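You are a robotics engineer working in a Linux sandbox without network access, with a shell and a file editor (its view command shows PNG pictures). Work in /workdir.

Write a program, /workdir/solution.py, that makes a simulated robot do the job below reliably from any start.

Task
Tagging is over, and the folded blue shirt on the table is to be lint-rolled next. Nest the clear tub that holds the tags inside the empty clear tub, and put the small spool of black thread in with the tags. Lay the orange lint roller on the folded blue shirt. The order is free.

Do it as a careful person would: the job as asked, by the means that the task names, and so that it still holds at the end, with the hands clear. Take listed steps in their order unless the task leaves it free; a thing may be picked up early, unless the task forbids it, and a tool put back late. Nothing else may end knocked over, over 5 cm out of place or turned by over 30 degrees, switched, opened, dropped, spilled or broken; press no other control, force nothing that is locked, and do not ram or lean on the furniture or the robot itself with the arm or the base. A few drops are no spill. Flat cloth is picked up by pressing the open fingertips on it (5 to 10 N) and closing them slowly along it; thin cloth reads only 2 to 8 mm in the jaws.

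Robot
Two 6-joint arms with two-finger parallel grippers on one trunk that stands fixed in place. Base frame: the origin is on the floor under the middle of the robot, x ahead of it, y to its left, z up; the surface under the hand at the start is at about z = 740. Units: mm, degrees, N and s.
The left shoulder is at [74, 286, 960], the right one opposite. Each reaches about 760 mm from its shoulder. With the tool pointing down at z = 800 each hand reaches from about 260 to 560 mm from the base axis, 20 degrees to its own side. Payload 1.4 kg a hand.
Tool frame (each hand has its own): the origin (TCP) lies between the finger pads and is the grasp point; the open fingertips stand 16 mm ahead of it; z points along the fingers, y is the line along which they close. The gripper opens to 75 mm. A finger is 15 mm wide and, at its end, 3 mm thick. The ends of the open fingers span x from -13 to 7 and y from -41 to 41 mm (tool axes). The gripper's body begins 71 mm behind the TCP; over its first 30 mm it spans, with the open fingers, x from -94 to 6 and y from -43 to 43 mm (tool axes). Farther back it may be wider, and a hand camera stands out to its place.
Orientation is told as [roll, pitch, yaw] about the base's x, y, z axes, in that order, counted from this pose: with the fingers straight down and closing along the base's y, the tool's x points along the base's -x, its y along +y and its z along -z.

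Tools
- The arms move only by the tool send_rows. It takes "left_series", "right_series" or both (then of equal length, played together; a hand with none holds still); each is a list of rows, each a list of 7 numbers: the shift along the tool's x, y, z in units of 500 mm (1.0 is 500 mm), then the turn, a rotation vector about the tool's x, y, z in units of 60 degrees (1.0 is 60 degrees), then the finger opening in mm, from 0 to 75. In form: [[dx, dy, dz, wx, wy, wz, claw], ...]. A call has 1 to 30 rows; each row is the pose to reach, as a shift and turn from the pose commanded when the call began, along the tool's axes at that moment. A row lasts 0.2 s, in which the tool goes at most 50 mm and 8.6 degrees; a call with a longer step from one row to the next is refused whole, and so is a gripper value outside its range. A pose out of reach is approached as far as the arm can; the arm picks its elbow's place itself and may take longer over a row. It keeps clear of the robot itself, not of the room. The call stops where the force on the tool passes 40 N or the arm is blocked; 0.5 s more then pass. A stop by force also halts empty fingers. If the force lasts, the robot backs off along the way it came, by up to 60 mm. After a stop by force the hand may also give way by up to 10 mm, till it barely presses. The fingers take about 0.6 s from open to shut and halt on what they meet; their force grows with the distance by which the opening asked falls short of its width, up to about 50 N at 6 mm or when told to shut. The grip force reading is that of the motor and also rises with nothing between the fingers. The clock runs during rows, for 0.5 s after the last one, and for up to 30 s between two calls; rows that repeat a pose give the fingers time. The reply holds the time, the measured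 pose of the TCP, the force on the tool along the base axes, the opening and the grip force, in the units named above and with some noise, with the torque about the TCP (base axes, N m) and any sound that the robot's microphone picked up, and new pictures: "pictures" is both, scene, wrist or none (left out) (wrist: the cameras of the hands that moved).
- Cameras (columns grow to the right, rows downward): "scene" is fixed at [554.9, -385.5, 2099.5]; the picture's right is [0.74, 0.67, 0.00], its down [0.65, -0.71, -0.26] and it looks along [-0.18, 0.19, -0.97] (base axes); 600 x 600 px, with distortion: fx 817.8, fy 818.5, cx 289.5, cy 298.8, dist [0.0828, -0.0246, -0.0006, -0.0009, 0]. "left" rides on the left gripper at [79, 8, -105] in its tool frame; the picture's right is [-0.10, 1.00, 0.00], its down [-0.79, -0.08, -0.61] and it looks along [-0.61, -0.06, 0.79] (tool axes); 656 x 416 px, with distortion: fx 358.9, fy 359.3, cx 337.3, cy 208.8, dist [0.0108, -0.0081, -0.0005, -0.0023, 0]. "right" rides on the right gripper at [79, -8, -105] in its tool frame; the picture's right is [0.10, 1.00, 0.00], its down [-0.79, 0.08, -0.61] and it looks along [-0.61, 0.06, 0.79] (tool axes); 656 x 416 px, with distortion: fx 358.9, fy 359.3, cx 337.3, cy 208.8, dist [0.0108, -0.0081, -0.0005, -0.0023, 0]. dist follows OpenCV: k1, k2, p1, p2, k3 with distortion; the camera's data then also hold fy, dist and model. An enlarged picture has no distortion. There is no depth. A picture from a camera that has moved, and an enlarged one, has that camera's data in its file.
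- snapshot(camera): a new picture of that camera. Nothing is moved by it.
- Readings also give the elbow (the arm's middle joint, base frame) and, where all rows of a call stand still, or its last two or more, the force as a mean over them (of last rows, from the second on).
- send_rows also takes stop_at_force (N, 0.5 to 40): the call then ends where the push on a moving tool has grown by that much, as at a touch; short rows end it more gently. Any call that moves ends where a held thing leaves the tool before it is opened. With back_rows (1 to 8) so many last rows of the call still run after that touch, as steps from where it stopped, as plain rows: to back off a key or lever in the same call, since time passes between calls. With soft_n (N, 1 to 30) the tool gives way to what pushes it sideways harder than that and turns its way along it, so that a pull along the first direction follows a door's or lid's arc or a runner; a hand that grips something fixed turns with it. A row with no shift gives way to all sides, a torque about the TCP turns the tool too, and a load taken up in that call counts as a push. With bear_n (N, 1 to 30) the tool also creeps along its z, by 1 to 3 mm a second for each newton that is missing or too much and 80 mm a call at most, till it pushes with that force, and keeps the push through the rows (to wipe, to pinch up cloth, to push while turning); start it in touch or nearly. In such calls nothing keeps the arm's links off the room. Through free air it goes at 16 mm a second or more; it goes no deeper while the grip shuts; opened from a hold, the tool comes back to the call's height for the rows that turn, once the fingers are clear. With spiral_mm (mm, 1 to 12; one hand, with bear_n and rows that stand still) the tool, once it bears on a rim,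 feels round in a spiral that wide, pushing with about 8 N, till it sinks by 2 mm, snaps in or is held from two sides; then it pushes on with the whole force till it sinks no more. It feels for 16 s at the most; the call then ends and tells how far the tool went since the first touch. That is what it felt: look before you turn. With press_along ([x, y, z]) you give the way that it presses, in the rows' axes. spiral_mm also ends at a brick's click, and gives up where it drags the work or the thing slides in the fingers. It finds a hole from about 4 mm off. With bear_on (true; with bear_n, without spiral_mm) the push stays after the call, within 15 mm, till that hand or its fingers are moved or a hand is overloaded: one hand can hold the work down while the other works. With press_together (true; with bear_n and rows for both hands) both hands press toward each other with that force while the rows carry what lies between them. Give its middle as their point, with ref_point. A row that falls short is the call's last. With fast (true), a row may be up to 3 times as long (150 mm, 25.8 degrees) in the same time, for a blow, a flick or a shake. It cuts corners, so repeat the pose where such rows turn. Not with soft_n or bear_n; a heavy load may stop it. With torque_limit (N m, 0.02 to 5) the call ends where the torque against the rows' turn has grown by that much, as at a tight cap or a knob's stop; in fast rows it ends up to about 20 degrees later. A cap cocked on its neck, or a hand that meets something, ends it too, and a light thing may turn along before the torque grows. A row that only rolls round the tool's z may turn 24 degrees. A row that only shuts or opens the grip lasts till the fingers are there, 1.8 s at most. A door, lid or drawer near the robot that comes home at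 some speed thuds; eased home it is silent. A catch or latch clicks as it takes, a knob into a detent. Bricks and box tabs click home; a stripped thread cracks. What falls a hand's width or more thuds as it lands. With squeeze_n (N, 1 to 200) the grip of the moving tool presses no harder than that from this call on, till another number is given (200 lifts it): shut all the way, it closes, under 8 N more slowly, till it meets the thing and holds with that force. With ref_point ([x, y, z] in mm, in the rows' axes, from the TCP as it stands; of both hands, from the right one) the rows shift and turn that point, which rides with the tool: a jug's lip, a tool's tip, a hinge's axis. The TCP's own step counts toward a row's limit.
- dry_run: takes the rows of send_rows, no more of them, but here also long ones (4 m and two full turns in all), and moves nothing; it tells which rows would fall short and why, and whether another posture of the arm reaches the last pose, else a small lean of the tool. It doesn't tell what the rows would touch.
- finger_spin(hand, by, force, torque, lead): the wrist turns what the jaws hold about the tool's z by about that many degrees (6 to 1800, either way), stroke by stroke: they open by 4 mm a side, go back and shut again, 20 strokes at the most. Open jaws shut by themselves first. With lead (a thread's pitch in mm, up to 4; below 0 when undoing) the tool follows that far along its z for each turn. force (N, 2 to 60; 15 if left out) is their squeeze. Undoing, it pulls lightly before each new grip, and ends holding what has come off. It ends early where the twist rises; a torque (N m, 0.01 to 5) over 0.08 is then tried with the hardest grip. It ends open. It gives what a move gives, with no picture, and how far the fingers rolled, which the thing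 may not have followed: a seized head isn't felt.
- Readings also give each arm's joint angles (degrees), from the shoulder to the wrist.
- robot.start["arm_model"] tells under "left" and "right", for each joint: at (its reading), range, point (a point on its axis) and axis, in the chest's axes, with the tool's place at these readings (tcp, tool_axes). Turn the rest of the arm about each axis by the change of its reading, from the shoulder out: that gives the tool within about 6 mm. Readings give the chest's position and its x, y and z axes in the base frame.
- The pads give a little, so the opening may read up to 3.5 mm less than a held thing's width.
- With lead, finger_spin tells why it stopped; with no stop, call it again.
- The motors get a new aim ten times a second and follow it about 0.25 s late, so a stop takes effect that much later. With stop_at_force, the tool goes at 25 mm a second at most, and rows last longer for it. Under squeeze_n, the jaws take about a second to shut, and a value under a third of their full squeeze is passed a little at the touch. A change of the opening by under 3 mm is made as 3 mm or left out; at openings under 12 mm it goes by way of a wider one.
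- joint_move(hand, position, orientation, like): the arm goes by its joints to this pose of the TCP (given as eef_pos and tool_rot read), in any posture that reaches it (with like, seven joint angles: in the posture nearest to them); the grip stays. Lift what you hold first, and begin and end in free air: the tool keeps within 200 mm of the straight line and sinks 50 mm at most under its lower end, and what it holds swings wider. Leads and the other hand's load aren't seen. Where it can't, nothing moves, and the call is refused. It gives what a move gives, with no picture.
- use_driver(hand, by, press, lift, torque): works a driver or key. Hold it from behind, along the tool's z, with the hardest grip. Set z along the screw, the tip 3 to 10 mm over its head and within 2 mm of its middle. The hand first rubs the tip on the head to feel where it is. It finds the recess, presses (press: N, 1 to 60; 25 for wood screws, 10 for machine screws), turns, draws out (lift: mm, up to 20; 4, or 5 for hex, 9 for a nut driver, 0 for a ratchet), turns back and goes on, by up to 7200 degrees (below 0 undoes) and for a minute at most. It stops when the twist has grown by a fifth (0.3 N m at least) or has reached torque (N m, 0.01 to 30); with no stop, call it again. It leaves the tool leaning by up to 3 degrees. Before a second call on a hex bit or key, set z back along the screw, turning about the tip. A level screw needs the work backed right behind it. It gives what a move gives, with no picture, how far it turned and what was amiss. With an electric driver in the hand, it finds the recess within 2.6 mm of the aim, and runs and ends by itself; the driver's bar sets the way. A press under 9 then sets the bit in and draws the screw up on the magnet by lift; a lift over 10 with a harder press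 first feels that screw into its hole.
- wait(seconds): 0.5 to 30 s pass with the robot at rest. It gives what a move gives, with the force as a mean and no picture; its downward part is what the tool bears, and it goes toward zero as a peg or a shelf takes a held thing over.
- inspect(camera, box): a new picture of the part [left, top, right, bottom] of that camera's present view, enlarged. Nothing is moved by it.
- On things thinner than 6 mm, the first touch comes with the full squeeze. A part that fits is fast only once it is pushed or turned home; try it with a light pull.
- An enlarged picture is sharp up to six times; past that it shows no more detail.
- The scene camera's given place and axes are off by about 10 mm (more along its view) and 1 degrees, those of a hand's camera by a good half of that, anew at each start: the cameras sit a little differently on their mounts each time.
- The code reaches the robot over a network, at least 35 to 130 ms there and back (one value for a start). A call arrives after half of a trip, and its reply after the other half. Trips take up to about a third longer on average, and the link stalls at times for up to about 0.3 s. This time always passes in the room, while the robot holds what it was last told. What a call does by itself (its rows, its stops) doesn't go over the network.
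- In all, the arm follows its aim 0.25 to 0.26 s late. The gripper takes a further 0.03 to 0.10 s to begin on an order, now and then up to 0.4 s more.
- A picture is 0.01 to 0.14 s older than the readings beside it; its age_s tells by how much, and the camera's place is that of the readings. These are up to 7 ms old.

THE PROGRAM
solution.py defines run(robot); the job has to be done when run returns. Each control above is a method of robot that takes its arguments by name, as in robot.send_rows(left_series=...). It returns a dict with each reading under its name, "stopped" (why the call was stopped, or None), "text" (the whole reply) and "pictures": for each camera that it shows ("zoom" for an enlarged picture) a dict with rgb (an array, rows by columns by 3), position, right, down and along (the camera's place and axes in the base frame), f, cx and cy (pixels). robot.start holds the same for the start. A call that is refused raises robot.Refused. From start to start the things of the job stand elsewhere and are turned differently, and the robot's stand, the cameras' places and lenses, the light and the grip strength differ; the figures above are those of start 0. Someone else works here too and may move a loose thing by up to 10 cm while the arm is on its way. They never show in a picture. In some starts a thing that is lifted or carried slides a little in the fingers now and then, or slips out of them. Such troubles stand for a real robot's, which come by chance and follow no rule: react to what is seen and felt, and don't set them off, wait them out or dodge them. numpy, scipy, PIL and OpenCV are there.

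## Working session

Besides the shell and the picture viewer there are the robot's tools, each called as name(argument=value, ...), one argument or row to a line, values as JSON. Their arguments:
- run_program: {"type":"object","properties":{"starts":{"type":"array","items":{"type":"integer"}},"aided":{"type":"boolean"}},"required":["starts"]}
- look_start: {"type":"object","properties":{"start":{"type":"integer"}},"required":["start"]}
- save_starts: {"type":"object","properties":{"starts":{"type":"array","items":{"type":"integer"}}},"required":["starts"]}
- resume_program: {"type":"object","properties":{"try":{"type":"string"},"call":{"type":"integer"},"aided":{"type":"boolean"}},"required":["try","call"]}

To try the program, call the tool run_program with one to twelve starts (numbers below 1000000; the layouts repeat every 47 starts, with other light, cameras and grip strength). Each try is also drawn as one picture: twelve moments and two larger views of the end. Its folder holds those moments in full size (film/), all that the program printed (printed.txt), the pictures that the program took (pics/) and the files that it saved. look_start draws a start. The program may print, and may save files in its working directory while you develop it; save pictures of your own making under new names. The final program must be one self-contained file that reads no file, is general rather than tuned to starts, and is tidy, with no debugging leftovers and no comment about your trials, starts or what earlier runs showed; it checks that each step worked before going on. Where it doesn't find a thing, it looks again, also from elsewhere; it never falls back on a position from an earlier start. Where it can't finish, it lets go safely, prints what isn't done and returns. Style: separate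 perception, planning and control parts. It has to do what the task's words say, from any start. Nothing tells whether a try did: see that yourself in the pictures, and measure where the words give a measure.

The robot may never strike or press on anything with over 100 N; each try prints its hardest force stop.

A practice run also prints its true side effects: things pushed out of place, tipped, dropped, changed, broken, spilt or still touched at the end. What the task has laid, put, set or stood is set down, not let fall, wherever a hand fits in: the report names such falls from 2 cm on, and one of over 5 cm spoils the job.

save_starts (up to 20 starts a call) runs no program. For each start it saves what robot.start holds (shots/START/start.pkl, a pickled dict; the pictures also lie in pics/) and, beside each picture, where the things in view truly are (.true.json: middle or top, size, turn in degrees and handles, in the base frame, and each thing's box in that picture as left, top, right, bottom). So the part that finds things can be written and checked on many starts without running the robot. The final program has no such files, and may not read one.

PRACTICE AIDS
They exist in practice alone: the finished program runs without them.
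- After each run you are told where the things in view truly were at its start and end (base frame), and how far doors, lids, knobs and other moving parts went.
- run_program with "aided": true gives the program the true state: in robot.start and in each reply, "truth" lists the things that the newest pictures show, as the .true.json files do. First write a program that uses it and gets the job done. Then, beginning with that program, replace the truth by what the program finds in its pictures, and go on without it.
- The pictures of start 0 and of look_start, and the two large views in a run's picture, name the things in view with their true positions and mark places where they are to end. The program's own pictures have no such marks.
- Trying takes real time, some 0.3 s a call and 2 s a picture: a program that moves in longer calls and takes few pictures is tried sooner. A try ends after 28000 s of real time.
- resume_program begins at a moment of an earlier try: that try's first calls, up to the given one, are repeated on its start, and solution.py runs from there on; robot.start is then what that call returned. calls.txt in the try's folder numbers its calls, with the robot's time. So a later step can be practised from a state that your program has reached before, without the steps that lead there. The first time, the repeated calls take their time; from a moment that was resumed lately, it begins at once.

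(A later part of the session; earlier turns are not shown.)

```bash
cd /workdir; grep -n -E "held|seated|down|PRESSED|TROUBLE|plan|confirm|layout|lookout|moved" runs/026_start48/log.txt | cut -c1-200; echo;  grep -n -E "held|seated|down|PRESSED|TROUBLE|plan|confirm|layout|lookout|moved" runs/026_start85/log.txt | cut -c1-200
```

```text
9:@11 layout {empty tub: [544.9 268.0 740.0], tag tub: [499.9 -41.9 740.0], spool: [354.9 -69.6 761.2], roller: [709.7 -208.5 740.0], shirt: [499.9 -426.5]} (False False False)
10:@11 plan spool right Move False 0.10 28.0 tilt 8.0 [358.1 -63.7 767.6] [501.5 -36.5 769.2] (844.0 845.0 845.0)
12:@15 confirm spool [-0.0 0.5 0.0] 0.02 0.92 1.00
15:@19 confirm spool [-0.4 -0.0 0.0] 0.01 0.95 1.00
24:@28 lookout [0.0 -30.0 12.0]
26:@32 confirm tag tub [-0.5 -0.0 0.0] 0.50 0.95 0.71
32:@37 down [-2.5 -0.7 -1.1] 24.8 (-3.7 -2.70 1.80)
36:@50 layout {empty tub: [544.9 268.0 740.0], tag tub: [499.9 -41.9 740.0], spool: [500.7 -45.1 769.2], roller: [709.7 -208.5 740.0], shirt: [499.9 -426.5]} (True False False)
37:@50 plan tag tub left Nesting False 6.8 5.5 tilt 34.3 [414.8 -29.5 789.1] [552.0 272.5 760.5] (820.0 863.0 865.0 865.0 865.0 865.0 865.0)
39:@54 confirm empty tub [1.6 0.9 0.0] 0.00 0.94 0.56
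41:@54 plan tag tub left Nesting False 6.8 5.5 tilt 34.3 [414.8 -29.5 789.1] [552.3 273.1 760.5] (820.0 863.0 865.0 865.0 865.0 865.0 865.0)
43:@58 confirm tag tub [-1.0 0.5 0.0] 0.00 0.92 0.58
46:@62 confirm tag tub [1.0 0.5 0.0] 0.00 0.85 0.52
53:@69 held [-1.1 1.1 1.5] [0.1 -1.3 0.5] 0.63 0.96
55:@70 lookout [-150.0 120.0 12.0]
57:@74 held [-1.5 0.6 1.4] [0.6 -1.5 1.1] 0.65 0.95
58:@74 confirm empty tub [-1.6 0.2 0.0] 0.50 0.86 0.65
62:@77 held [-1.7 0.5 1.6] [0.8 -1.8 1.2] 0.70 0.95
64:@79 down [1.6 3.1 6.7] 5.5 (-1.30 -1.10 4.3)
65:@80 down [3.3 2.7 3.2] 5.7 (-5.6 1.70 3.4)
66:@81 PRESSED 5.5 (-3.2 0.60 4.7)
68:@83 held [-1.9 1.6 1.5] [3.1 -1.2 0.3] 0.72 0.95
69:@83 seated [4.9 9.7 7.3] 5.9
72:@86 held [-1.5 1.4 1.8] [-0.3 -0.8 0.5] 0.69 0.95
74:@87 lookout [-150.0 120.0 12.0]
76:@91 held [-1.6 0.5 1.4] [0.9 -1.5 1.2] 0.71 0.95
77:@91 confirm empty tub [7.7 6.9 0.0] 1.50 0.86 0.58
81:@94 held [-1.9 1.2 1.8] [-0.1 -1.2 0.2] 0.73 0.95
85:@98 down [-2.7 5.7 5.4] 5.5 (0.30 -1.10 5.1)
86:@99 down [-3.8 3.3 0.6] 5.7 (-4.8 1.50 3.9)
88:@101 held [-0.7 1.6 0.7] [3.4 -1.2 -0.7] 0.73 0.95
89:@101 seated [-4.7 7.8 9.1] 5.9
92:@104 held [-1.5 0.7 1.1] [1.1 -1.9 1.2] 0.72 0.94
94:@105 lookout [-150.0 120.0 12.0]
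96:@109 held [-1.2 1.0 1.3] [0.3 -1.5 1.1] 0.68 0.95
97:@109 confirm empty tub [0.1 6.7 0.0] 1.00 0.86 0.58
101:@112 held [-1.3 1.0 1.3] [0.2 -1.5 1.2] 0.72 0.93
105:@116 down [3.3 4.0 6.8] 5.2 (0.40 -0.20 2.90)
106:@117 down [2.2 2.9 2.5] 5.5 (3.9 -1.40 5.9)
108:@119 held [-1.3 1.5 1.6] [2.9 -1.6 0.1] 0.79 0.97
109:@119 seated [1.3 4.8 8.2] 4.3
112:@122 held [-1.3 0.9 1.5] [0.4 -1.2 1.0] 0.73 0.95
114:@123 lookout [-150.0 120.0 12.0]
116:@127 held [-1.9 0.7 1.6] [1.5 -2.0 1.3] 0.71 0.93
117:@127 confirm empty tub [2.0 4.0 0.0] 0.50 0.86 0.58
124:@133 down [2.2 -2.7 2.6] 5.2 (-0.50 0.10 2.40)
125:@134 down [3.4 -2.5 1.5] 5.2 (-2.20 3.2 3.4)
126:@138 TROUBLE the tag tub doesn't go into its seat
130:@147 layout {empty tub: [545.0 287.0 740.0], tag tub: [501.1 -52.9 740.0], spool: [502.5 -56.4 769.2], roller: [709.7 -208.5 740.0], shirt: [499.9 -426.5]} (True False False)
131:@147 plan tag tub left Nesting False 8.0 5.5 tilt 41.7 [416.5 -34.4 788.3] [552.5 291.5 760.5] (819.0 820.0 864.0 864.0 864.0 864.0 864.0)
133:@151 confirm empty tub [1.3 0.5 0.0] 0.50 0.91 0.52
135:@151 plan tag tub left Nesting False 8.0 5.5 tilt 41.7 [416.5 -34.4 788.3] [552.8 291.8 760.5] (819.0 820.0 863.0 864.0 864.0 864.0 864.0)
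137:@155 confirm tag tub [-0.5 -0.0 0.0] 1.00 0.88 0.56
140:@159 confirm tag tub [5.1 -0.6 0.0] 1.00 0.79 0.46
142:@162 TROUBLE the tag tub isn't seen where it was
146:@171 layout {empty tub: [545.0 287.0 740.0], tag tub: [501.1 -52.9 740.0], spool: [502.5 -56.4 769.2], roller: [709.7 -208.5 740.0], shirt: [499.9 -426.5]} (True False False)
147:@171 plan tag tub right Nesting True 0.21 5.5 tilt 15.2 [500.9 -107.5 789.6] [522.5 88.1 740.0] (821.0 821.0 821.0)
149:@175 confirm tag tub [1.0 0.1 0.0] 0.50 0.97 0.62
152:@179 confirm tag tub [0.9 1.6 0.0] 0.50 0.95 0.62
159:@186 held [-0.8 -0.4 0.3] [-0.4 -1.0 0.0] 0.92 0.97
162:@189 down [-1.9 0.2 -1.9] 5.2 (2.50 1.90 3.3)
166:@202 layout {tag tub: [515.7 82.4 740.0], empty tub: [545.0 287.0 740.0], spool: [515.4 77.8 769.2], roller: [709.7 -208.5 740.0], shirt: [499.9 -426.5]} (True False False)
167:@202 plan roller right Laying False 1.17 26.0 tilt 24.0 [604.1 -212.0 766.3] [583.6 -441.2 744.0] (818.0 819.0 819.0 819.0 819.0)
169:@206 confirm roller [-0.6 0.9 0.0] 0.19 0.79 1.00
172:@210 confirm roller [-0.6 0.5 0.0] 0.01 0.51 1.00
182:@222 down [3.5 -0.2 -0.6] 25.2 (-1.10 -0.60 2.60)
186:@235 layout {tag tub: [515.7 82.4 740.0], empty tub: [545.0 287.0 740.0], spool: [515.4 77.8 769.2], roller: [591.7 -447.7 740.0], shirt: [500.0 -426.5]} (True False True)
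187:@235 plan tag tub left Nesting False 0.72 5.5 tilt 20.5 [489.1 35.7 789.8] [552.5 291.5 760.5] (865.0 867.0 867.0 867.0)
189:@239 confirm empty tub [-0.7 0.9 0.0] 0.00 0.96 0.62
191:@239 plan tag tub left Nesting False 0.72 5.5 tilt 20.5 [489.1 35.7 789.8] [551.9 291.7 760.5] (865.0 867.0 867.0 867.0)
193:@243 confirm tag tub [1.6 -0.8 0.0] 0.50 0.94 0.60
196:@247 confirm tag tub [-0.4 -0.2 0.0] 0.50 0.95 0.58
205:@256 held [-0.3 1.4 -2.3] [0.6 -0.4 0.2] 0.90 0.97
207:@257 lookout [90.0 120.0 12.0]
209:@261 held [-2.0 1.8 -0.7] [0.0 -0.1 0.2] 0.82 0.97
210:@261 confirm empty tub [-0.0 1.1 0.0] 0.00 0.94 0.54
214:@264 held [-0.5 0.5 -0.5] [-0.9 -0.4 0.2] 0.82 0.97
217:@267 down [0.9 0.7 -1.1] 5.2 (-1.20 -1.10 2.70)
219:@269 held [-0.5 0.4 -0.3] [-0.6 -0.9 0.3] 0.88 0.97
220:@269 seated [0.8 1.7 -0.6] 0.65
225:@282 layout {empty tub: [541.5 286.9 740.0], tag tub: [541.5 286.9 756.0], spool: [534.5 281.8 785.2], roller: [591.7 -447.7 740.0], shirt: [499.9 -426.5]} (True True True)

9:@11 layout {empty tub: [537.9 123.6 740.0], tag tub: [466.6 -175.3 740.0], spool: [321.2 -185.2 761.2], roller: [619.4 -179.0 740.0], shirt: [439.3 -559.9]} (False False False)
10:@11 plan spool right Move False 0.00 28.0 tilt 0.00 [299.1 -214.1 767.2] [447.5 -204.0 769.2] (843.0 844.0 844.0)
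12:@15 confirm spool [-0.1 0.1 0.0] 0.03 0.94 1.00
15:@19 confirm spool [-0.1 -0.1 0.0] 0.04 0.93 1.00
24:@28 lookout [-30.0 -30.0 12.0]
26:@32 confirm tag tub [-1.5 0.6 0.0] 0.00 0.94 0.60
30:@35 down [-0.1 0.3 -1.3] 25.2 (0.40 -0.10 2.20)
34:@48 layout {empty tub: [537.9 123.6 740.0], tag tub: [466.6 -175.3 740.0], spool: [467.6 -177.7 769.2], roller: [619.7 -180.9 740.0], shirt: [439.3 -559.9]} (True False False)
35:@48 plan tag tub left Nesting False 4.3 5.5 tilt 41.7 [436.3 -145.0 788.3] [518.5 95.0 760.5] (822.0 862.0 865.0 865.0 865.0)
37:@52 confirm empty tub [-0.4 0.3 0.0] 0.50 0.91 0.60
39:@52 plan tag tub left Nesting False 4.3 5.5 tilt 41.7 [436.3 -145.0 788.3] [518.0 94.9 760.5] (822.0 862.0 865.0 865.0 865.0)
41:@56 confirm tag tub [-0.7 -3.0 0.0] 0.00 0.87 0.56
44:@60 confirm tag tub [0.0 0.0 0.0] 0.50 0.82 0.52
51:@67 held [-1.1 -0.4 0.2] [-0.8 -0.6 -1.4] 0.73 0.98
53:@68 lookout [-150.0 30.0 12.0]
55:@72 held [-1.1 -0.4 -0.5] [-0.6 -0.8 -1.6] 0.73 0.95
56:@72 confirm empty tub [0.3 -1.4 0.0] 0.50 0.84 0.69
60:@75 held [-0.9 -0.5 -0.5] [-0.3 -0.8 -1.2] 0.77 0.95
63:@78 down [0.9 -0.6 -1.9] 5.1 (2.90 -0.20 0.30)
64:@79 PRESSED 5.1 (-2.70 0.30 2.90)
66:@81 held [-1.5 -1.0 0.5] [0.1 -0.6 -0.6] 0.65 0.97
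67:@81 seated [2.1 -0.0 -4.1] 0.74
70:@84 held [-1.0 -0.4 0.2] [-0.1 -0.7 -1.1] 0.79 0.97
72:@85 lookout [-150.0 30.0 12.0]
74:@89 held [-0.9 -0.2 -0.6] [-0.3 -0.9 -1.3] 0.72 0.95
75:@89 confirm empty tub [0.2 -0.7 0.0] 0.00 0.83 0.69
79:@92 held [-0.8 0.2 -1.2] [-0.6 -1.0 -1.4] 0.73 0.95
83:@96 down [8.8 -5.3 16.3] 5.1 (0.80 -0.70 4.2)
84:@97 down [8.3 -6.5 13.2] 5.1 (-2.30 0.70 5.6)
86:@99 held [-1.7 -0.5 0.4] [-1.3 0.3 -1.4] 0.70 0.96
87:@99 seated [9.6 -7.1 14.1] 4.7
90:@102 held [-1.6 -0.6 -0.5] [-1.2 0.1 -1.1] 0.65 0.95
92:@103 lookout [-150.0 30.0 12.0]
94:@107 held [-1.7 -0.8 0.3] [-0.3 0.5 -1.1] 0.69 0.96
95:@107 confirm empty tub [-1.8 -8.4 0.0] 0.50 0.83 0.62
99:@110 held [-1.6 -0.9 0.5] [-0.3 0.5 -1.2] 0.77 0.95
102:@113 down [2.7 -0.7 6.8] 5.1 (2.60 -0.40 4.0)
103:@114 down [3.3 -2.0 1.6] 5.1 (1.30 -0.50 3.7)
105:@116 held [-4.6 1.7 0.2] [-0.2 1.2 0.1] 0.50 0.90
106:@116 seated [4.1 -3.1 1.8] 1.17
111:@129 layout {tag tub: [538.3 121.6 763.0], empty tub: [540.1 117.3 740.0], spool: [542.1 116.6 784.5], roller: [619.7 -180.9 740.0], shirt: [439.3 -560.0]} (True False False)
112:@129 plan tag tub left Nesting False 0.20 5.5 tilt 11.0 [473.3 56.3 814.4] [520.6 88.6 760.5] (874.0)
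114:@133 confirm tag tub [1.3 1.1 2.3] 4.8 0.93 0.60
117:@137 confirm tag tub [-0.8 -2.3 -0.9] 0.83 0.93 0.62
120:@140 confirm tag tub [-0.7 1.6 0.8] 1.15 0.95 0.60
129:@149 held [-1.2 -0.1 -0.5] [-0.9 0.7 -0.3] 0.97 0.97
131:@150 lookout [90.0 120.0 12.0]
133:@154 held [-1.2 0.6 -1.2] [-0.6 0.6 -0.4] 0.92 0.97
134:@154 confirm empty tub [-1.5 3.3 0.0] 0.50 0.95 0.75
138:@157 held [-0.3 -0.4 -0.4] [-1.8 0.4 -0.3] 0.99 0.97
140:@159 down [-0.0 -0.1 -1.2] 5.1 (0.60 -0.10 0.60)
142:@161 held [1.7 1.4 0.8] [-1.4 -1.0 0.8] 0.88 0.97
143:@161 seated [-1.8 -0.7 0.3] 1.12
148:@174 layout {empty tub: [535.4 118.6 740.0], tag tub: [535.4 118.6 756.0], spool: [537.0 114.2 785.2], roller: [619.7 -180.8 740.0], shirt: [439.3 -559.9]} (True True False)
149:@174 plan roller right Laying False 6.8 5.0 tilt 40.0 [649.9 -257.6 779.2] [354.3 -559.9 744.0] (831.0 831.0 831.0 831.0 831.0 831.0 831.0)
151:@178 confirm roller [0.5 -0.6 0.0] 0.12 1.00 0.47
154:@182 confirm roller [0.6 0.6 0.0] 0.62 0.98 1.00
167:@196 down [1.8 -1.7 2.3] 5.4 (1.00 -3.1 3.8)
168:@197 down [2.3 0.2 1.6] 5.4 (0.50 -0.70 6.2)
173:@210 layout {empty tub: [535.4 118.6 740.0], tag tub: [535.4 118.6 756.0], spool: [537.0 114.2 785.2], roller: [370.2 -539.2 740.0], shirt: [439.3 -560.0]} (True True True)
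```

View /workdir/runs/026_start48/film.png

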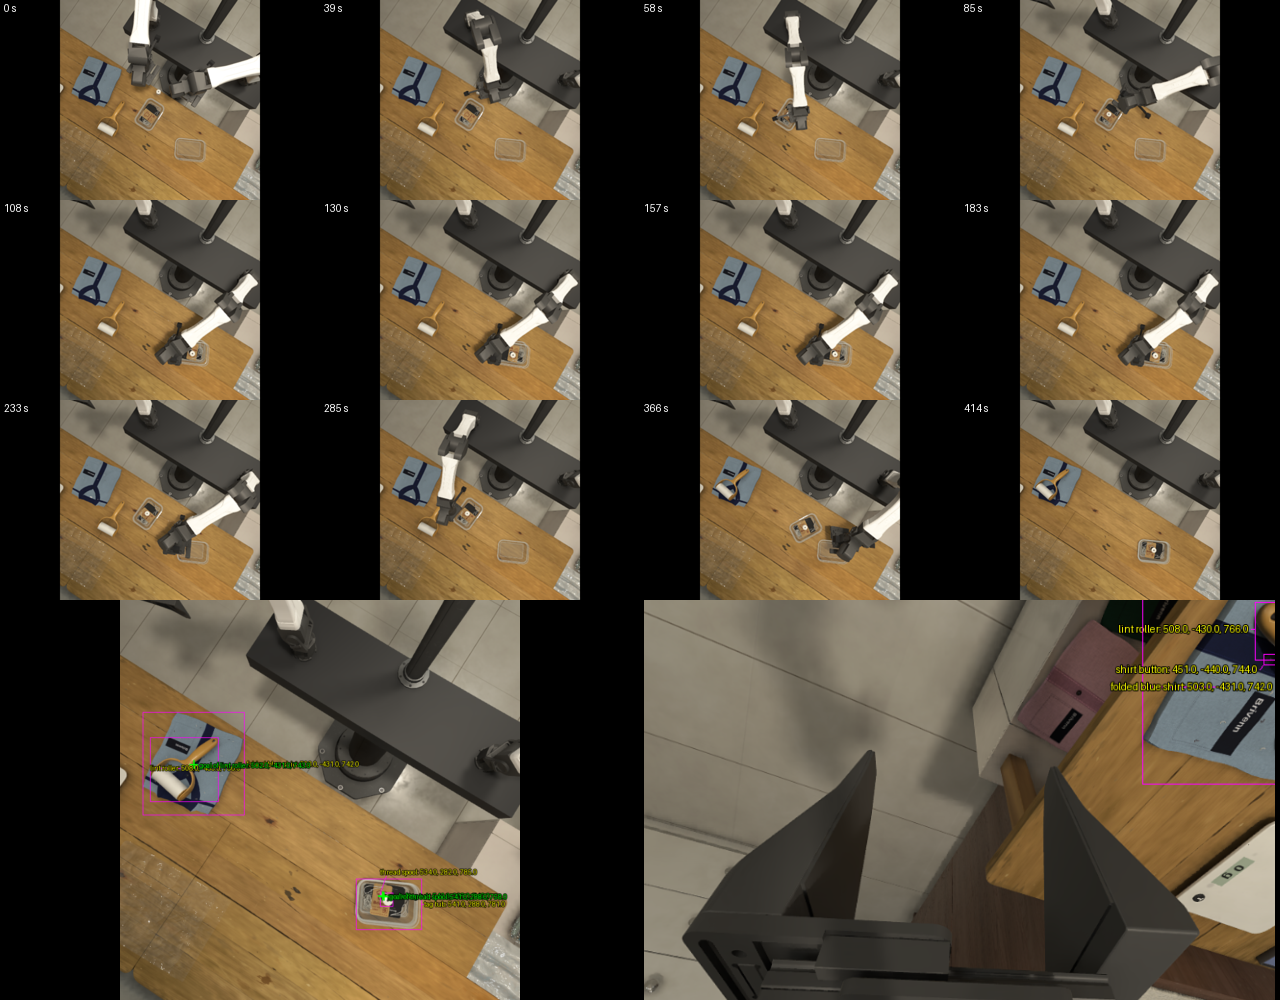

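```bash
cd /workdir; sed -n 56,108p runs/026_start85/log.txt | cut -c1-200; echo; sed -n 58,90p runs/026_start48/log.txt | cut -c1-200; cat parts/60_arm.py; cat parts/28_hand.py
```

```text
@72 confirm empty tub [0.3 -1.4 0.0] 0.50 0.84 0.69
@72 sight 27.1 [0.7 -0.8 -0.6]
@73 gap 5.1 (-11.4 1.10 -1.80)
@75 look left None [0.0 0.0 0.0] 0.00 left 0.00 4
@75 held [-0.9 -0.5 -0.5] [-0.3 -0.8 -1.2] 0.77 0.95
@76   move [-2.7 1.4 -6.2] 0.80
@77   move [-0.6 2.1 0.5] 0.45
@78 down [0.9 -0.6 -1.9] 5.1 (2.90 -0.20 0.30)
@79 PRESSED 5.1 (-2.70 0.30 2.90)
@81 look left None [0.0 0.0 0.0] 0.00 left 0.00 4
@81 held [-1.5 -1.0 0.5] [0.1 -0.6 -0.6] 0.65 0.97
@81 seated [2.1 -0.0 -4.1] 0.74
@82 gap 5.1 (6.2 -0.10 -2.50)
@84 look left None [0.0 0.0 0.0] 0.00 left 0.00 4
@84 held [-1.0 -0.4 0.2] [-0.1 -0.7 -1.1] 0.79 0.97
@85 gap 5.1 (-4.2 1.10 -0.90)
@85 lookout [-150.0 30.0 12.0]
@89 look left None [0.0 0.0 0.0] 0.00 left 0.00 4
@89 held [-0.9 -0.2 -0.6] [-0.3 -0.9 -1.3] 0.72 0.95
@89 confirm empty tub [0.2 -0.7 0.0] 0.00 0.83 0.69
@89 sight 26.8 [0.4 -0.4 -0.3]
@90 gap 5.1 (-8.4 0.10 -1.30)
@92 look left None [0.0 0.0 0.0] 0.00 left 0.00 4
@92 held [-0.8 0.2 -1.2] [-0.6 -1.0 -1.4] 0.73 0.95
@93   move [0.1 1.1 -3.5] 0.66
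@94   move [-1.1 1.2 -5.8] 0.62
@95   move [2.9 0.6 0.7] 0.69
@96 down [8.8 -5.3 16.3] 5.1 (0.80 -0.70 4.2)
@97 down [8.3 -6.5 13.2] 5.1 (-2.30 0.70 5.6)
@99 look left None [0.0 0.0 0.0] 0.00 left 0.00 4
@99 held [-1.7 -0.5 0.4] [-1.3 0.3 -1.4] 0.70 0.96
@99 seated [9.6 -7.1 14.1] 4.7
@100 gap 5.1 (-4.4 -0.40 -1.80)
@102 look left None [0.0 0.0 0.0] 0.00 left 0.00 4
@102 held [-1.6 -0.6 -0.5] [-1.2 0.1 -1.1] 0.65 0.95
@103 gap 5.1 (1.70 -0.10 1.80)
@103 lookout [-150.0 30.0 12.0]
@107 look left None [0.0 0.0 0.0] 0.00 left 0.00 4
@107 held [-1.7 -0.8 0.3] [-0.3 0.5 -1.1] 0.69 0.96
@107 confirm empty tub [-1.8 -8.4 0.0] 0.50 0.83 0.62
@107 sight 27.1 [4.1 -4.8 -3.3]
@108 gap 5.1 (-7.0 1.20 -0.70)
@110 look left None [0.0 0.0 0.0] 0.00 left 0.00 4
@110 held [-1.6 -0.9 0.5] [-0.3 0.5 -1.2] 0.77 0.95
@111   move [-0.9 0.2 -3.9] 0.25
@112   move [-1.1 1.0 0.7] 0.44
@113 down [2.7 -0.7 6.8] 5.1 (2.60 -0.40 4.0)
@114 down [3.3 -2.0 1.6] 5.1 (1.30 -0.50 3.7)
@116 look left None [0.0 0.0 0.0] 0.00 left 0.00 4
@116 held [-4.6 1.7 0.2] [-0.2 1.2 0.1] 0.50 0.90
@116 seated [4.1 -3.1 1.8] 1.17
@129 tubs (((tag tub) [520.5 89.0] 0.72 1.00) ((empty tub tag tub) [520.5 89.0] 0.75 1.00) ((empty tub tag tub) [211.0 -736.0] 0.71 0.31))
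@129 pair [518.9 92.9 763.0] 5.7 0.94 1.00 [520.6 88.6] 0.93 1.00

@74 confirm empty tub [-1.6 0.2 0.0] 0.50 0.86 0.65
@74 sight 33.8 [-1.1 -0.1 0.7]
@75 gap 5.2 (0.00 1.00 0.00)
@77 look left None [0.0 0.0 0.0] 0.00 left 0.00 4
@77 held [-1.7 0.5 1.6] [0.8 -1.8 1.2] 0.70 0.95
@78   move [-0.4 -0.5 -0.1] 0.43
@79 down [1.6 3.1 6.7] 5.5 (-1.30 -1.10 4.3)
@80 down [3.3 2.7 3.2] 5.7 (-5.6 1.70 3.4)
@81 PRESSED 5.5 (-3.2 0.60 4.7)
@83 look left None [0.0 0.0 0.0] 0.00 left 0.00 4
@83 held [-1.9 1.6 1.5] [3.1 -1.2 0.3] 0.72 0.95
@83 seated [4.9 9.7 7.3] 5.9
@84 gap 5.2 (-0.50 -0.30 -2.80)
@86 look left None [0.0 0.0 0.0] 0.00 left 0.00 4
@86 held [-1.5 1.4 1.8] [-0.3 -0.8 0.5] 0.69 0.95
@87 gap 5.2 (-8.0 2.70 -2.10)
@87 lookout [-150.0 120.0 12.0]
@91 look left None [0.0 0.0 0.0] 0.00 left 0.00 4
@91 held [-1.6 0.5 1.4] [0.9 -1.5 1.2] 0.71 0.95
@91 confirm empty tub [7.7 6.9 0.0] 1.50 0.86 0.58
@91 sight 32.9 [3.6 0.4 -2.3]
@92 gap 5.2 (-7.1 3.2 -1.00)
@94 look left None [0.0 0.0 0.0] 0.00 left 0.00 4
@94 held [-1.9 1.2 1.8] [-0.1 -1.2 0.2] 0.73 0.95
@95   move [-1.6 0.4 -2.5] 0.53
@96   move [-1.6 -0.2 -2.3] 0.40
@97   move [-1.6 -0.6 -1.9] 0.39
@98 down [-2.7 5.7 5.4] 5.5 (0.30 -1.10 5.1)
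@99 down [-3.8 3.3 0.6] 5.7 (-4.8 1.50 3.9)
@101 look left None [0.0 0.0 0.0] 0.00 left 0.00 4
@101 held [-0.7 1.6 0.7] [3.4 -1.2 -0.7] 0.73 0.95
@101 seated [-4.7 7.8 9.1] 5.9
@102 gap 5.2 (7.8 -2.30 -1.70)


# ======================================================================================
# Control: one arm with its gripper and camera
# ======================================================================================

class Trouble(Exception):
    """A step can't go on as it was planned."""


class Arm:
    """Moves the tool to true poses on the table map, and takes located pictures."""

    FRICTION_LAG = rad([0.15, 0.65, 0.4, 0.3, 0.28, 0.3])
    CREEP = rad(5.0)        # per second: how fast the elbow takes up a change in its error

    def __init__(self, robot, hand, calibration):
        self.robot, self.hand, self.calibration = robot, hand, calibration
        self.kinematics = calibration.kinematics[hand]
        self.side = 1.0 if hand == "left" else -1.0
        self.reply = robot.start
        self.commanded = self.read()
        self.opening, self.parked = WIDE_OPEN, False
        self.told_mount = inverse(View(robot.start["pictures"][hand]).read_pose) @ self.read()
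        self.mount_shifts, self.reads, self.cameras, self.cast = [], [], [], None

    def read(self):
        return read_tool_pose(self.reply, self.hand)

    def pose(self):
        return self.calibration.true_pose(self.hand, self.read())

    def gap(self):
        return self.reply[self.hand + "_finger_gap"]

    def mount(self):
        """The tool's pose in the camera's axes."""
        return shifted(self.told_mount, np.median(self.mount_shifts, axis=0) if self.mount_shifts else 0.0)

    def is_calibrated(self):
        return self.hand in self.calibration.seen

    def _swing(self, read):
        angles = Rotation.from_matrix(read[:3, :3] @ FINGERS_DOWN).as_euler("xyz", degrees=True)
        try:
            self.reply = self.robot.joint_move(hand=self.hand, position=read[:3, 3].tolist(),
                                               orientation=angles.tolist(), like=self.kinematics.readings(read))
        except self.robot.Refused as refusal:
            note("refused", read[:3, 3], str(refusal))
            return False
        self.commanded, self.parked = self.read() if self.reply["stopped"] else read, False
        return not self.reply["stopped"]

    def _swing_to_reading(self, read):
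        """Goes by the joints, through free air; where the robot finds no direct way, by way of a middle pose."""
        middle = tool_pose(np.array([330.0, self.side * 300.0, 970.0]))
        if not (self._swing(read) or (self._swing(middle) and self._swing(read))):
            raise Trouble(f"the {self.hand} arm finds no way to its next pose")

    def swing_to(self, pose):
        """Swings there, and gives the elbow the time that it may need to creep into place."""
        reads = np.array([self.read(), self.calibration.read_poses(self.hand, pose)[0]])
        self._swing_to_reading(reads[1])
        self.reply = self.robot.wait(seconds=0.5 + float(np.ptp(self.kinematics.elbow_turns(reads, 30.0))) / self.CREEP)

    def park(self):
        """Takes the hand to the robot's side, out of the scene camera's way."""
        if not self.parked:
            self._swing_to_reading(tool_pose(np.array([160.0, self.side * 570.0, 990.0]), self.side * rad(70)))
            self.parked = True

    def _rows(self, commands):
        steps = inverse(self.commanded) @ np.array(commands)
        rows = [[*(step[:3, 3] / 500.0), *(turn_vector(step[:3, :3]) / rad(60)), self.opening] for step in steps]
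        return {self.hand + "_series": np.array(rows).tolist()}

    def _send(self, commands, **options):
        for first in range(0, len(commands), 30):
            part = commands[first:first + 30]
            try:
                self.reply = self.robot.send_rows(**self._rows(part), **options)
            except self.robot.Refused as refusal:
                raise Trouble(f"the {self.hand} arm's move was refused: {refusal}") from refusal
            if self.reply["stopped"] or "out of reach" in self.reply["text"]:
                self.commanded = self.read()
                note(self.reply["text"][-400:])
                raise Trouble(f"the {self.hand} arm stopped: {self.reply['stopped'] or 'out of reach'}")
            self.commanded = part[-1]

    def can_follow(self, waypoints):
        text = self.robot.dry_run(**self._rows(self.calibration.read_poses(self.hand, waypoints)))["text"]
        if "fall short" in text: note(text)
        return "fall short" not in text

    def _path(self, waypoints, step):
        """Readings for the rows along straight legs: `step` mm apart, and closer where the elbow has to creep."""
        path = [self.read()]
        for waypoint in self.calibration.read_poses(self.hand, waypoints):
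            path += legs(path[-1], self.kinematics.within_reach(waypoint), step, rad(0.25 * step))
        turns = self.kinematics.elbow_turns(np.array(path), self.calibration.lengthenings(self.hand, np.array(path)))
        counts = 1 + (np.abs(np.diff(turns)) / (0.2 * self.CREEP)).astype(int)
        return path[:1] + [blend(a, b, (k + 1) / count)
                           for a, b, count in zip(path, path[1:], counts) for k in range(count)]

    def follow(self, waypoints, step):
        """Goes along straight legs, leading each joint by what its friction holds it back."""
        path = self._path(waypoints, step)
        joints, jacobians = self.kinematics.solve([self.commanded] + path)[0], self.kinematics.jacobians(np.array(path))
        lead, commands = joints[0] - joints[1], [self.commanded]
        for pose, jacobian, way in zip(path[1:], jacobians[1:], np.sign(np.diff(joints[1:], axis=0))):
            lead = way * np.clip(way * lead, self.FRICTION_LAG, 2.5 * self.FRICTION_LAG)
            commands += legs(commands[-1], self.kinematics.within_reach(stepped(pose, jacobian @ lead)), 48.0, rad(8.2))
        self._send(commands[1:] + commands[-1:])

    def move_to(self, pose, step, within):
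        """Goes straight to the pose and corrects what is left over."""
        for _ in range(3):
            self.follow([pose], step)
            distance, angle = gap_between(self.pose(), pose)
            note("  move", step_between(pose, self.pose())[:3], np.degrees(angle))
            if distance < within and angle < rad(0.6 * within):
                break

    def lower(self, depth):
        """Goes straight down by that much, or till the hand or its load touches something."""
        self._send(legs(self.commanded, raised(self.commanded, -depth), 5.0, 1.0), stop_at_force=12.0)

    def set_fingers(self, opening, **options):
        self.opening = opening
        self._send([self.commanded], **options)

    def place(self, view, reply, table, hidden):
        """Gives a view, taken at the readings of `reply`, its true pose; where the table shows, the arm learns from it.

        `hidden` holds the points of the bodies that cover the table. Without a `table` nothing is learnt.
        """
        read, gap = view.read_pose @ self.told_mount, reply[self.hand + "_finger_gap"]
        if gap > WIDE_OPEN - 0.5 and len(self.mount_shifts) < 7:
            fit = find_open_fingers(view, read)
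            if fit.share > 0.75:
                self.mount_shifts.append((inverse(view.pose) @ fit.pose)[:3, 3] - self.told_mount[:3, 3])
        view.pose = self.calibration.true_pose(self.hand, read) @ inverse(self.mount())
        block_fingers(view, view.pose @ self.mount(), gap)
        cast = colour_cast(view) if self.cast is None else self.cast
        view.balanced(cast)
        guess = view.pose  # dev
        if table is not None and table.locate(view, self.is_calibrated(), hidden) and self.mount_shifts:
            self.reads, self.cameras, self.cast = self.reads + [read], self.cameras + [view.pose], cast
            self.calibration.learn(self.hand, np.array(self.reads), np.array(self.cameras) @ self.mount())
        seen = view.pose  # dev
        view.pose = self.calibration.true_pose(self.hand, read) @ inverse(self.mount())
        note("look", self.hand, getattr(view, "agreement", None), step_between(guess @ self.mount(), seen @ self.mount())[:3], np.degrees(gap_between(guess, seen)[1]), "left", gap_between(view.pose @ self.mount(), seen @ self.mount())[0], len(self.mount_shifts), view=view, seen=seen)
        return view

    def look(self, table, hidden):
        """A picture from the hand, once that has come to rest."""
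        self.reply = self.robot.wait(seconds=0.5)
        return self.place(View(self.robot.snapshot(camera=self.hand)["pictures"][self.hand]), self.reply, table, hidden)

# ======================================================================================
# Perception: the hand in its own camera
# ======================================================================================

# A finger, in tool axes: its back as (thickness, z) at x = 7, and the far edge of its pad as (x, z).
FINGER_BACK = np.array([[1.8, 15.0], [2.8, 10.0], [4.2, 3.0], [5.6, -5.0], [8.0, -13.0], [12.0, -23.0],
                        [16.5, -35.0], [20.5, -45.0], [22.7, -51.0], [23.0, -57.0]])
FINGER_PAD = np.array([[5.0, 17.0], [-5.0, 16.7], [-8.5, 15.3], [-18.0, 3.5], [-25.5, -9.0], [-32.0, -20.0],
                       [-37.0, -31.0]])
WIDE_OPEN = 75.0


def finger_lines(gap, side):
    back = np.stack([np.full(len(FINGER_BACK), 7.0), side * (gap / 2 + FINGER_BACK[:, 0]), FINGER_BACK[:, 1]], axis=1)
    pad = np.stack([FINGER_PAD[:, 0], np.full(len(FINGER_PAD), side * gap / 2), FINGER_PAD[:, 1]], axis=1)
    return back, pad


def line_edges(corners, paler, spacing):
    parts = []
    for start, end in zip(corners[:-1], corners[1:]):
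        count = max(1, int(round(np.linalg.norm(end - start) / spacing)))
        points = start + (np.arange(count)[:, None] + 0.5) / count * (end - start)
        parts.append(Edges(points, np.tile(unit(end - start), (count, 1)), np.tile(paler, (count, 1))))
    return Edges.join(parts)


def open_finger_edges():
    parts = []
    for side in (-1, 1):
        back, pad = finger_lines(WIDE_OPEN, side)
        parts += [line_edges(back[:-1], [0.0, side, 0.0], 1.5), line_edges(pad[:-1], [0.0, -side, 0.0], 1.5)]
    return Edges.join(parts)


def find_open_fingers(view, told_tool):
    """Where the tool truly is, for the view's pose, as its open fingers show."""
    edges, image = open_finger_edges(), view.redness()
    along = view.pose[:3, :3]
    poses = poses_around(told_tool, lattice((14, 1.0), (14, 1.0), (22, 2.0)) @ along.T)
    best = poses[np.argmax(edge_evidence(view, image, edges.part(np.s_[::3]), poses, 2.5, 0.5))]
    return fit_edges(view, blur(image, 0.7), lambda _: edges, best, FREE[:, :3], (2.0, 1.5, 1.0, 1.0), 0.12)


def fill_hull(view, mask, points):
    local = transform(inverse(view.pose), points)
    pixels = view.pixels(local[local[:, 2] > 15.0])
    if len(pixels) >= 3:
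        cv2.fillConvexPoly(mask, cv2.convexHull(np.rint(pixels).astype(np.int32)), 1)


def block_body(view, points):
    """Marks what a body with these corner points hides."""
    mask = np.zeros_like(view.blocked)
    fill_hull(view, mask, points)
    view.blocked |= cv2.dilate(mask, disc(5))


def block_fingers(view, tool, gap):
    """Marks what the fingers and the gripper's body hide."""
    mask = np.zeros_like(view.blocked)
    for side in (-1, 1):
        back, pad = finger_lines(gap, side)
        pad = np.vstack([pad, [[-60.0, side * gap / 2, -60.0]]])
        for top, bottom in ((18.0, -5.1), (4.0, -23.1), (-8.0, -61.0)):
            part = np.vstack([back, pad, back * [1, 0, 1] + [0, side * gap / 2, 0]])
            fill_hull(view, mask, transform(tool, part[(part[:, 2] <= top) & (part[:, 2] >= bottom)]))
    body = [(x, y, z) for x in (7.0, -90.0) for y in (-gap / 2 - 24, gap / 2 + 24) for z in (-58.0, -80.0)]
    fill_hull(view, mask, transform(tool, body))
    fill_hull(view, mask, transform(tool, [(x, y, z) for x in (7.0, -90.0) for y in (-45, 45) for z in (-58.0, -80.0)]))
    view.blocked |= cv2.dilate(mask, disc(5))
```

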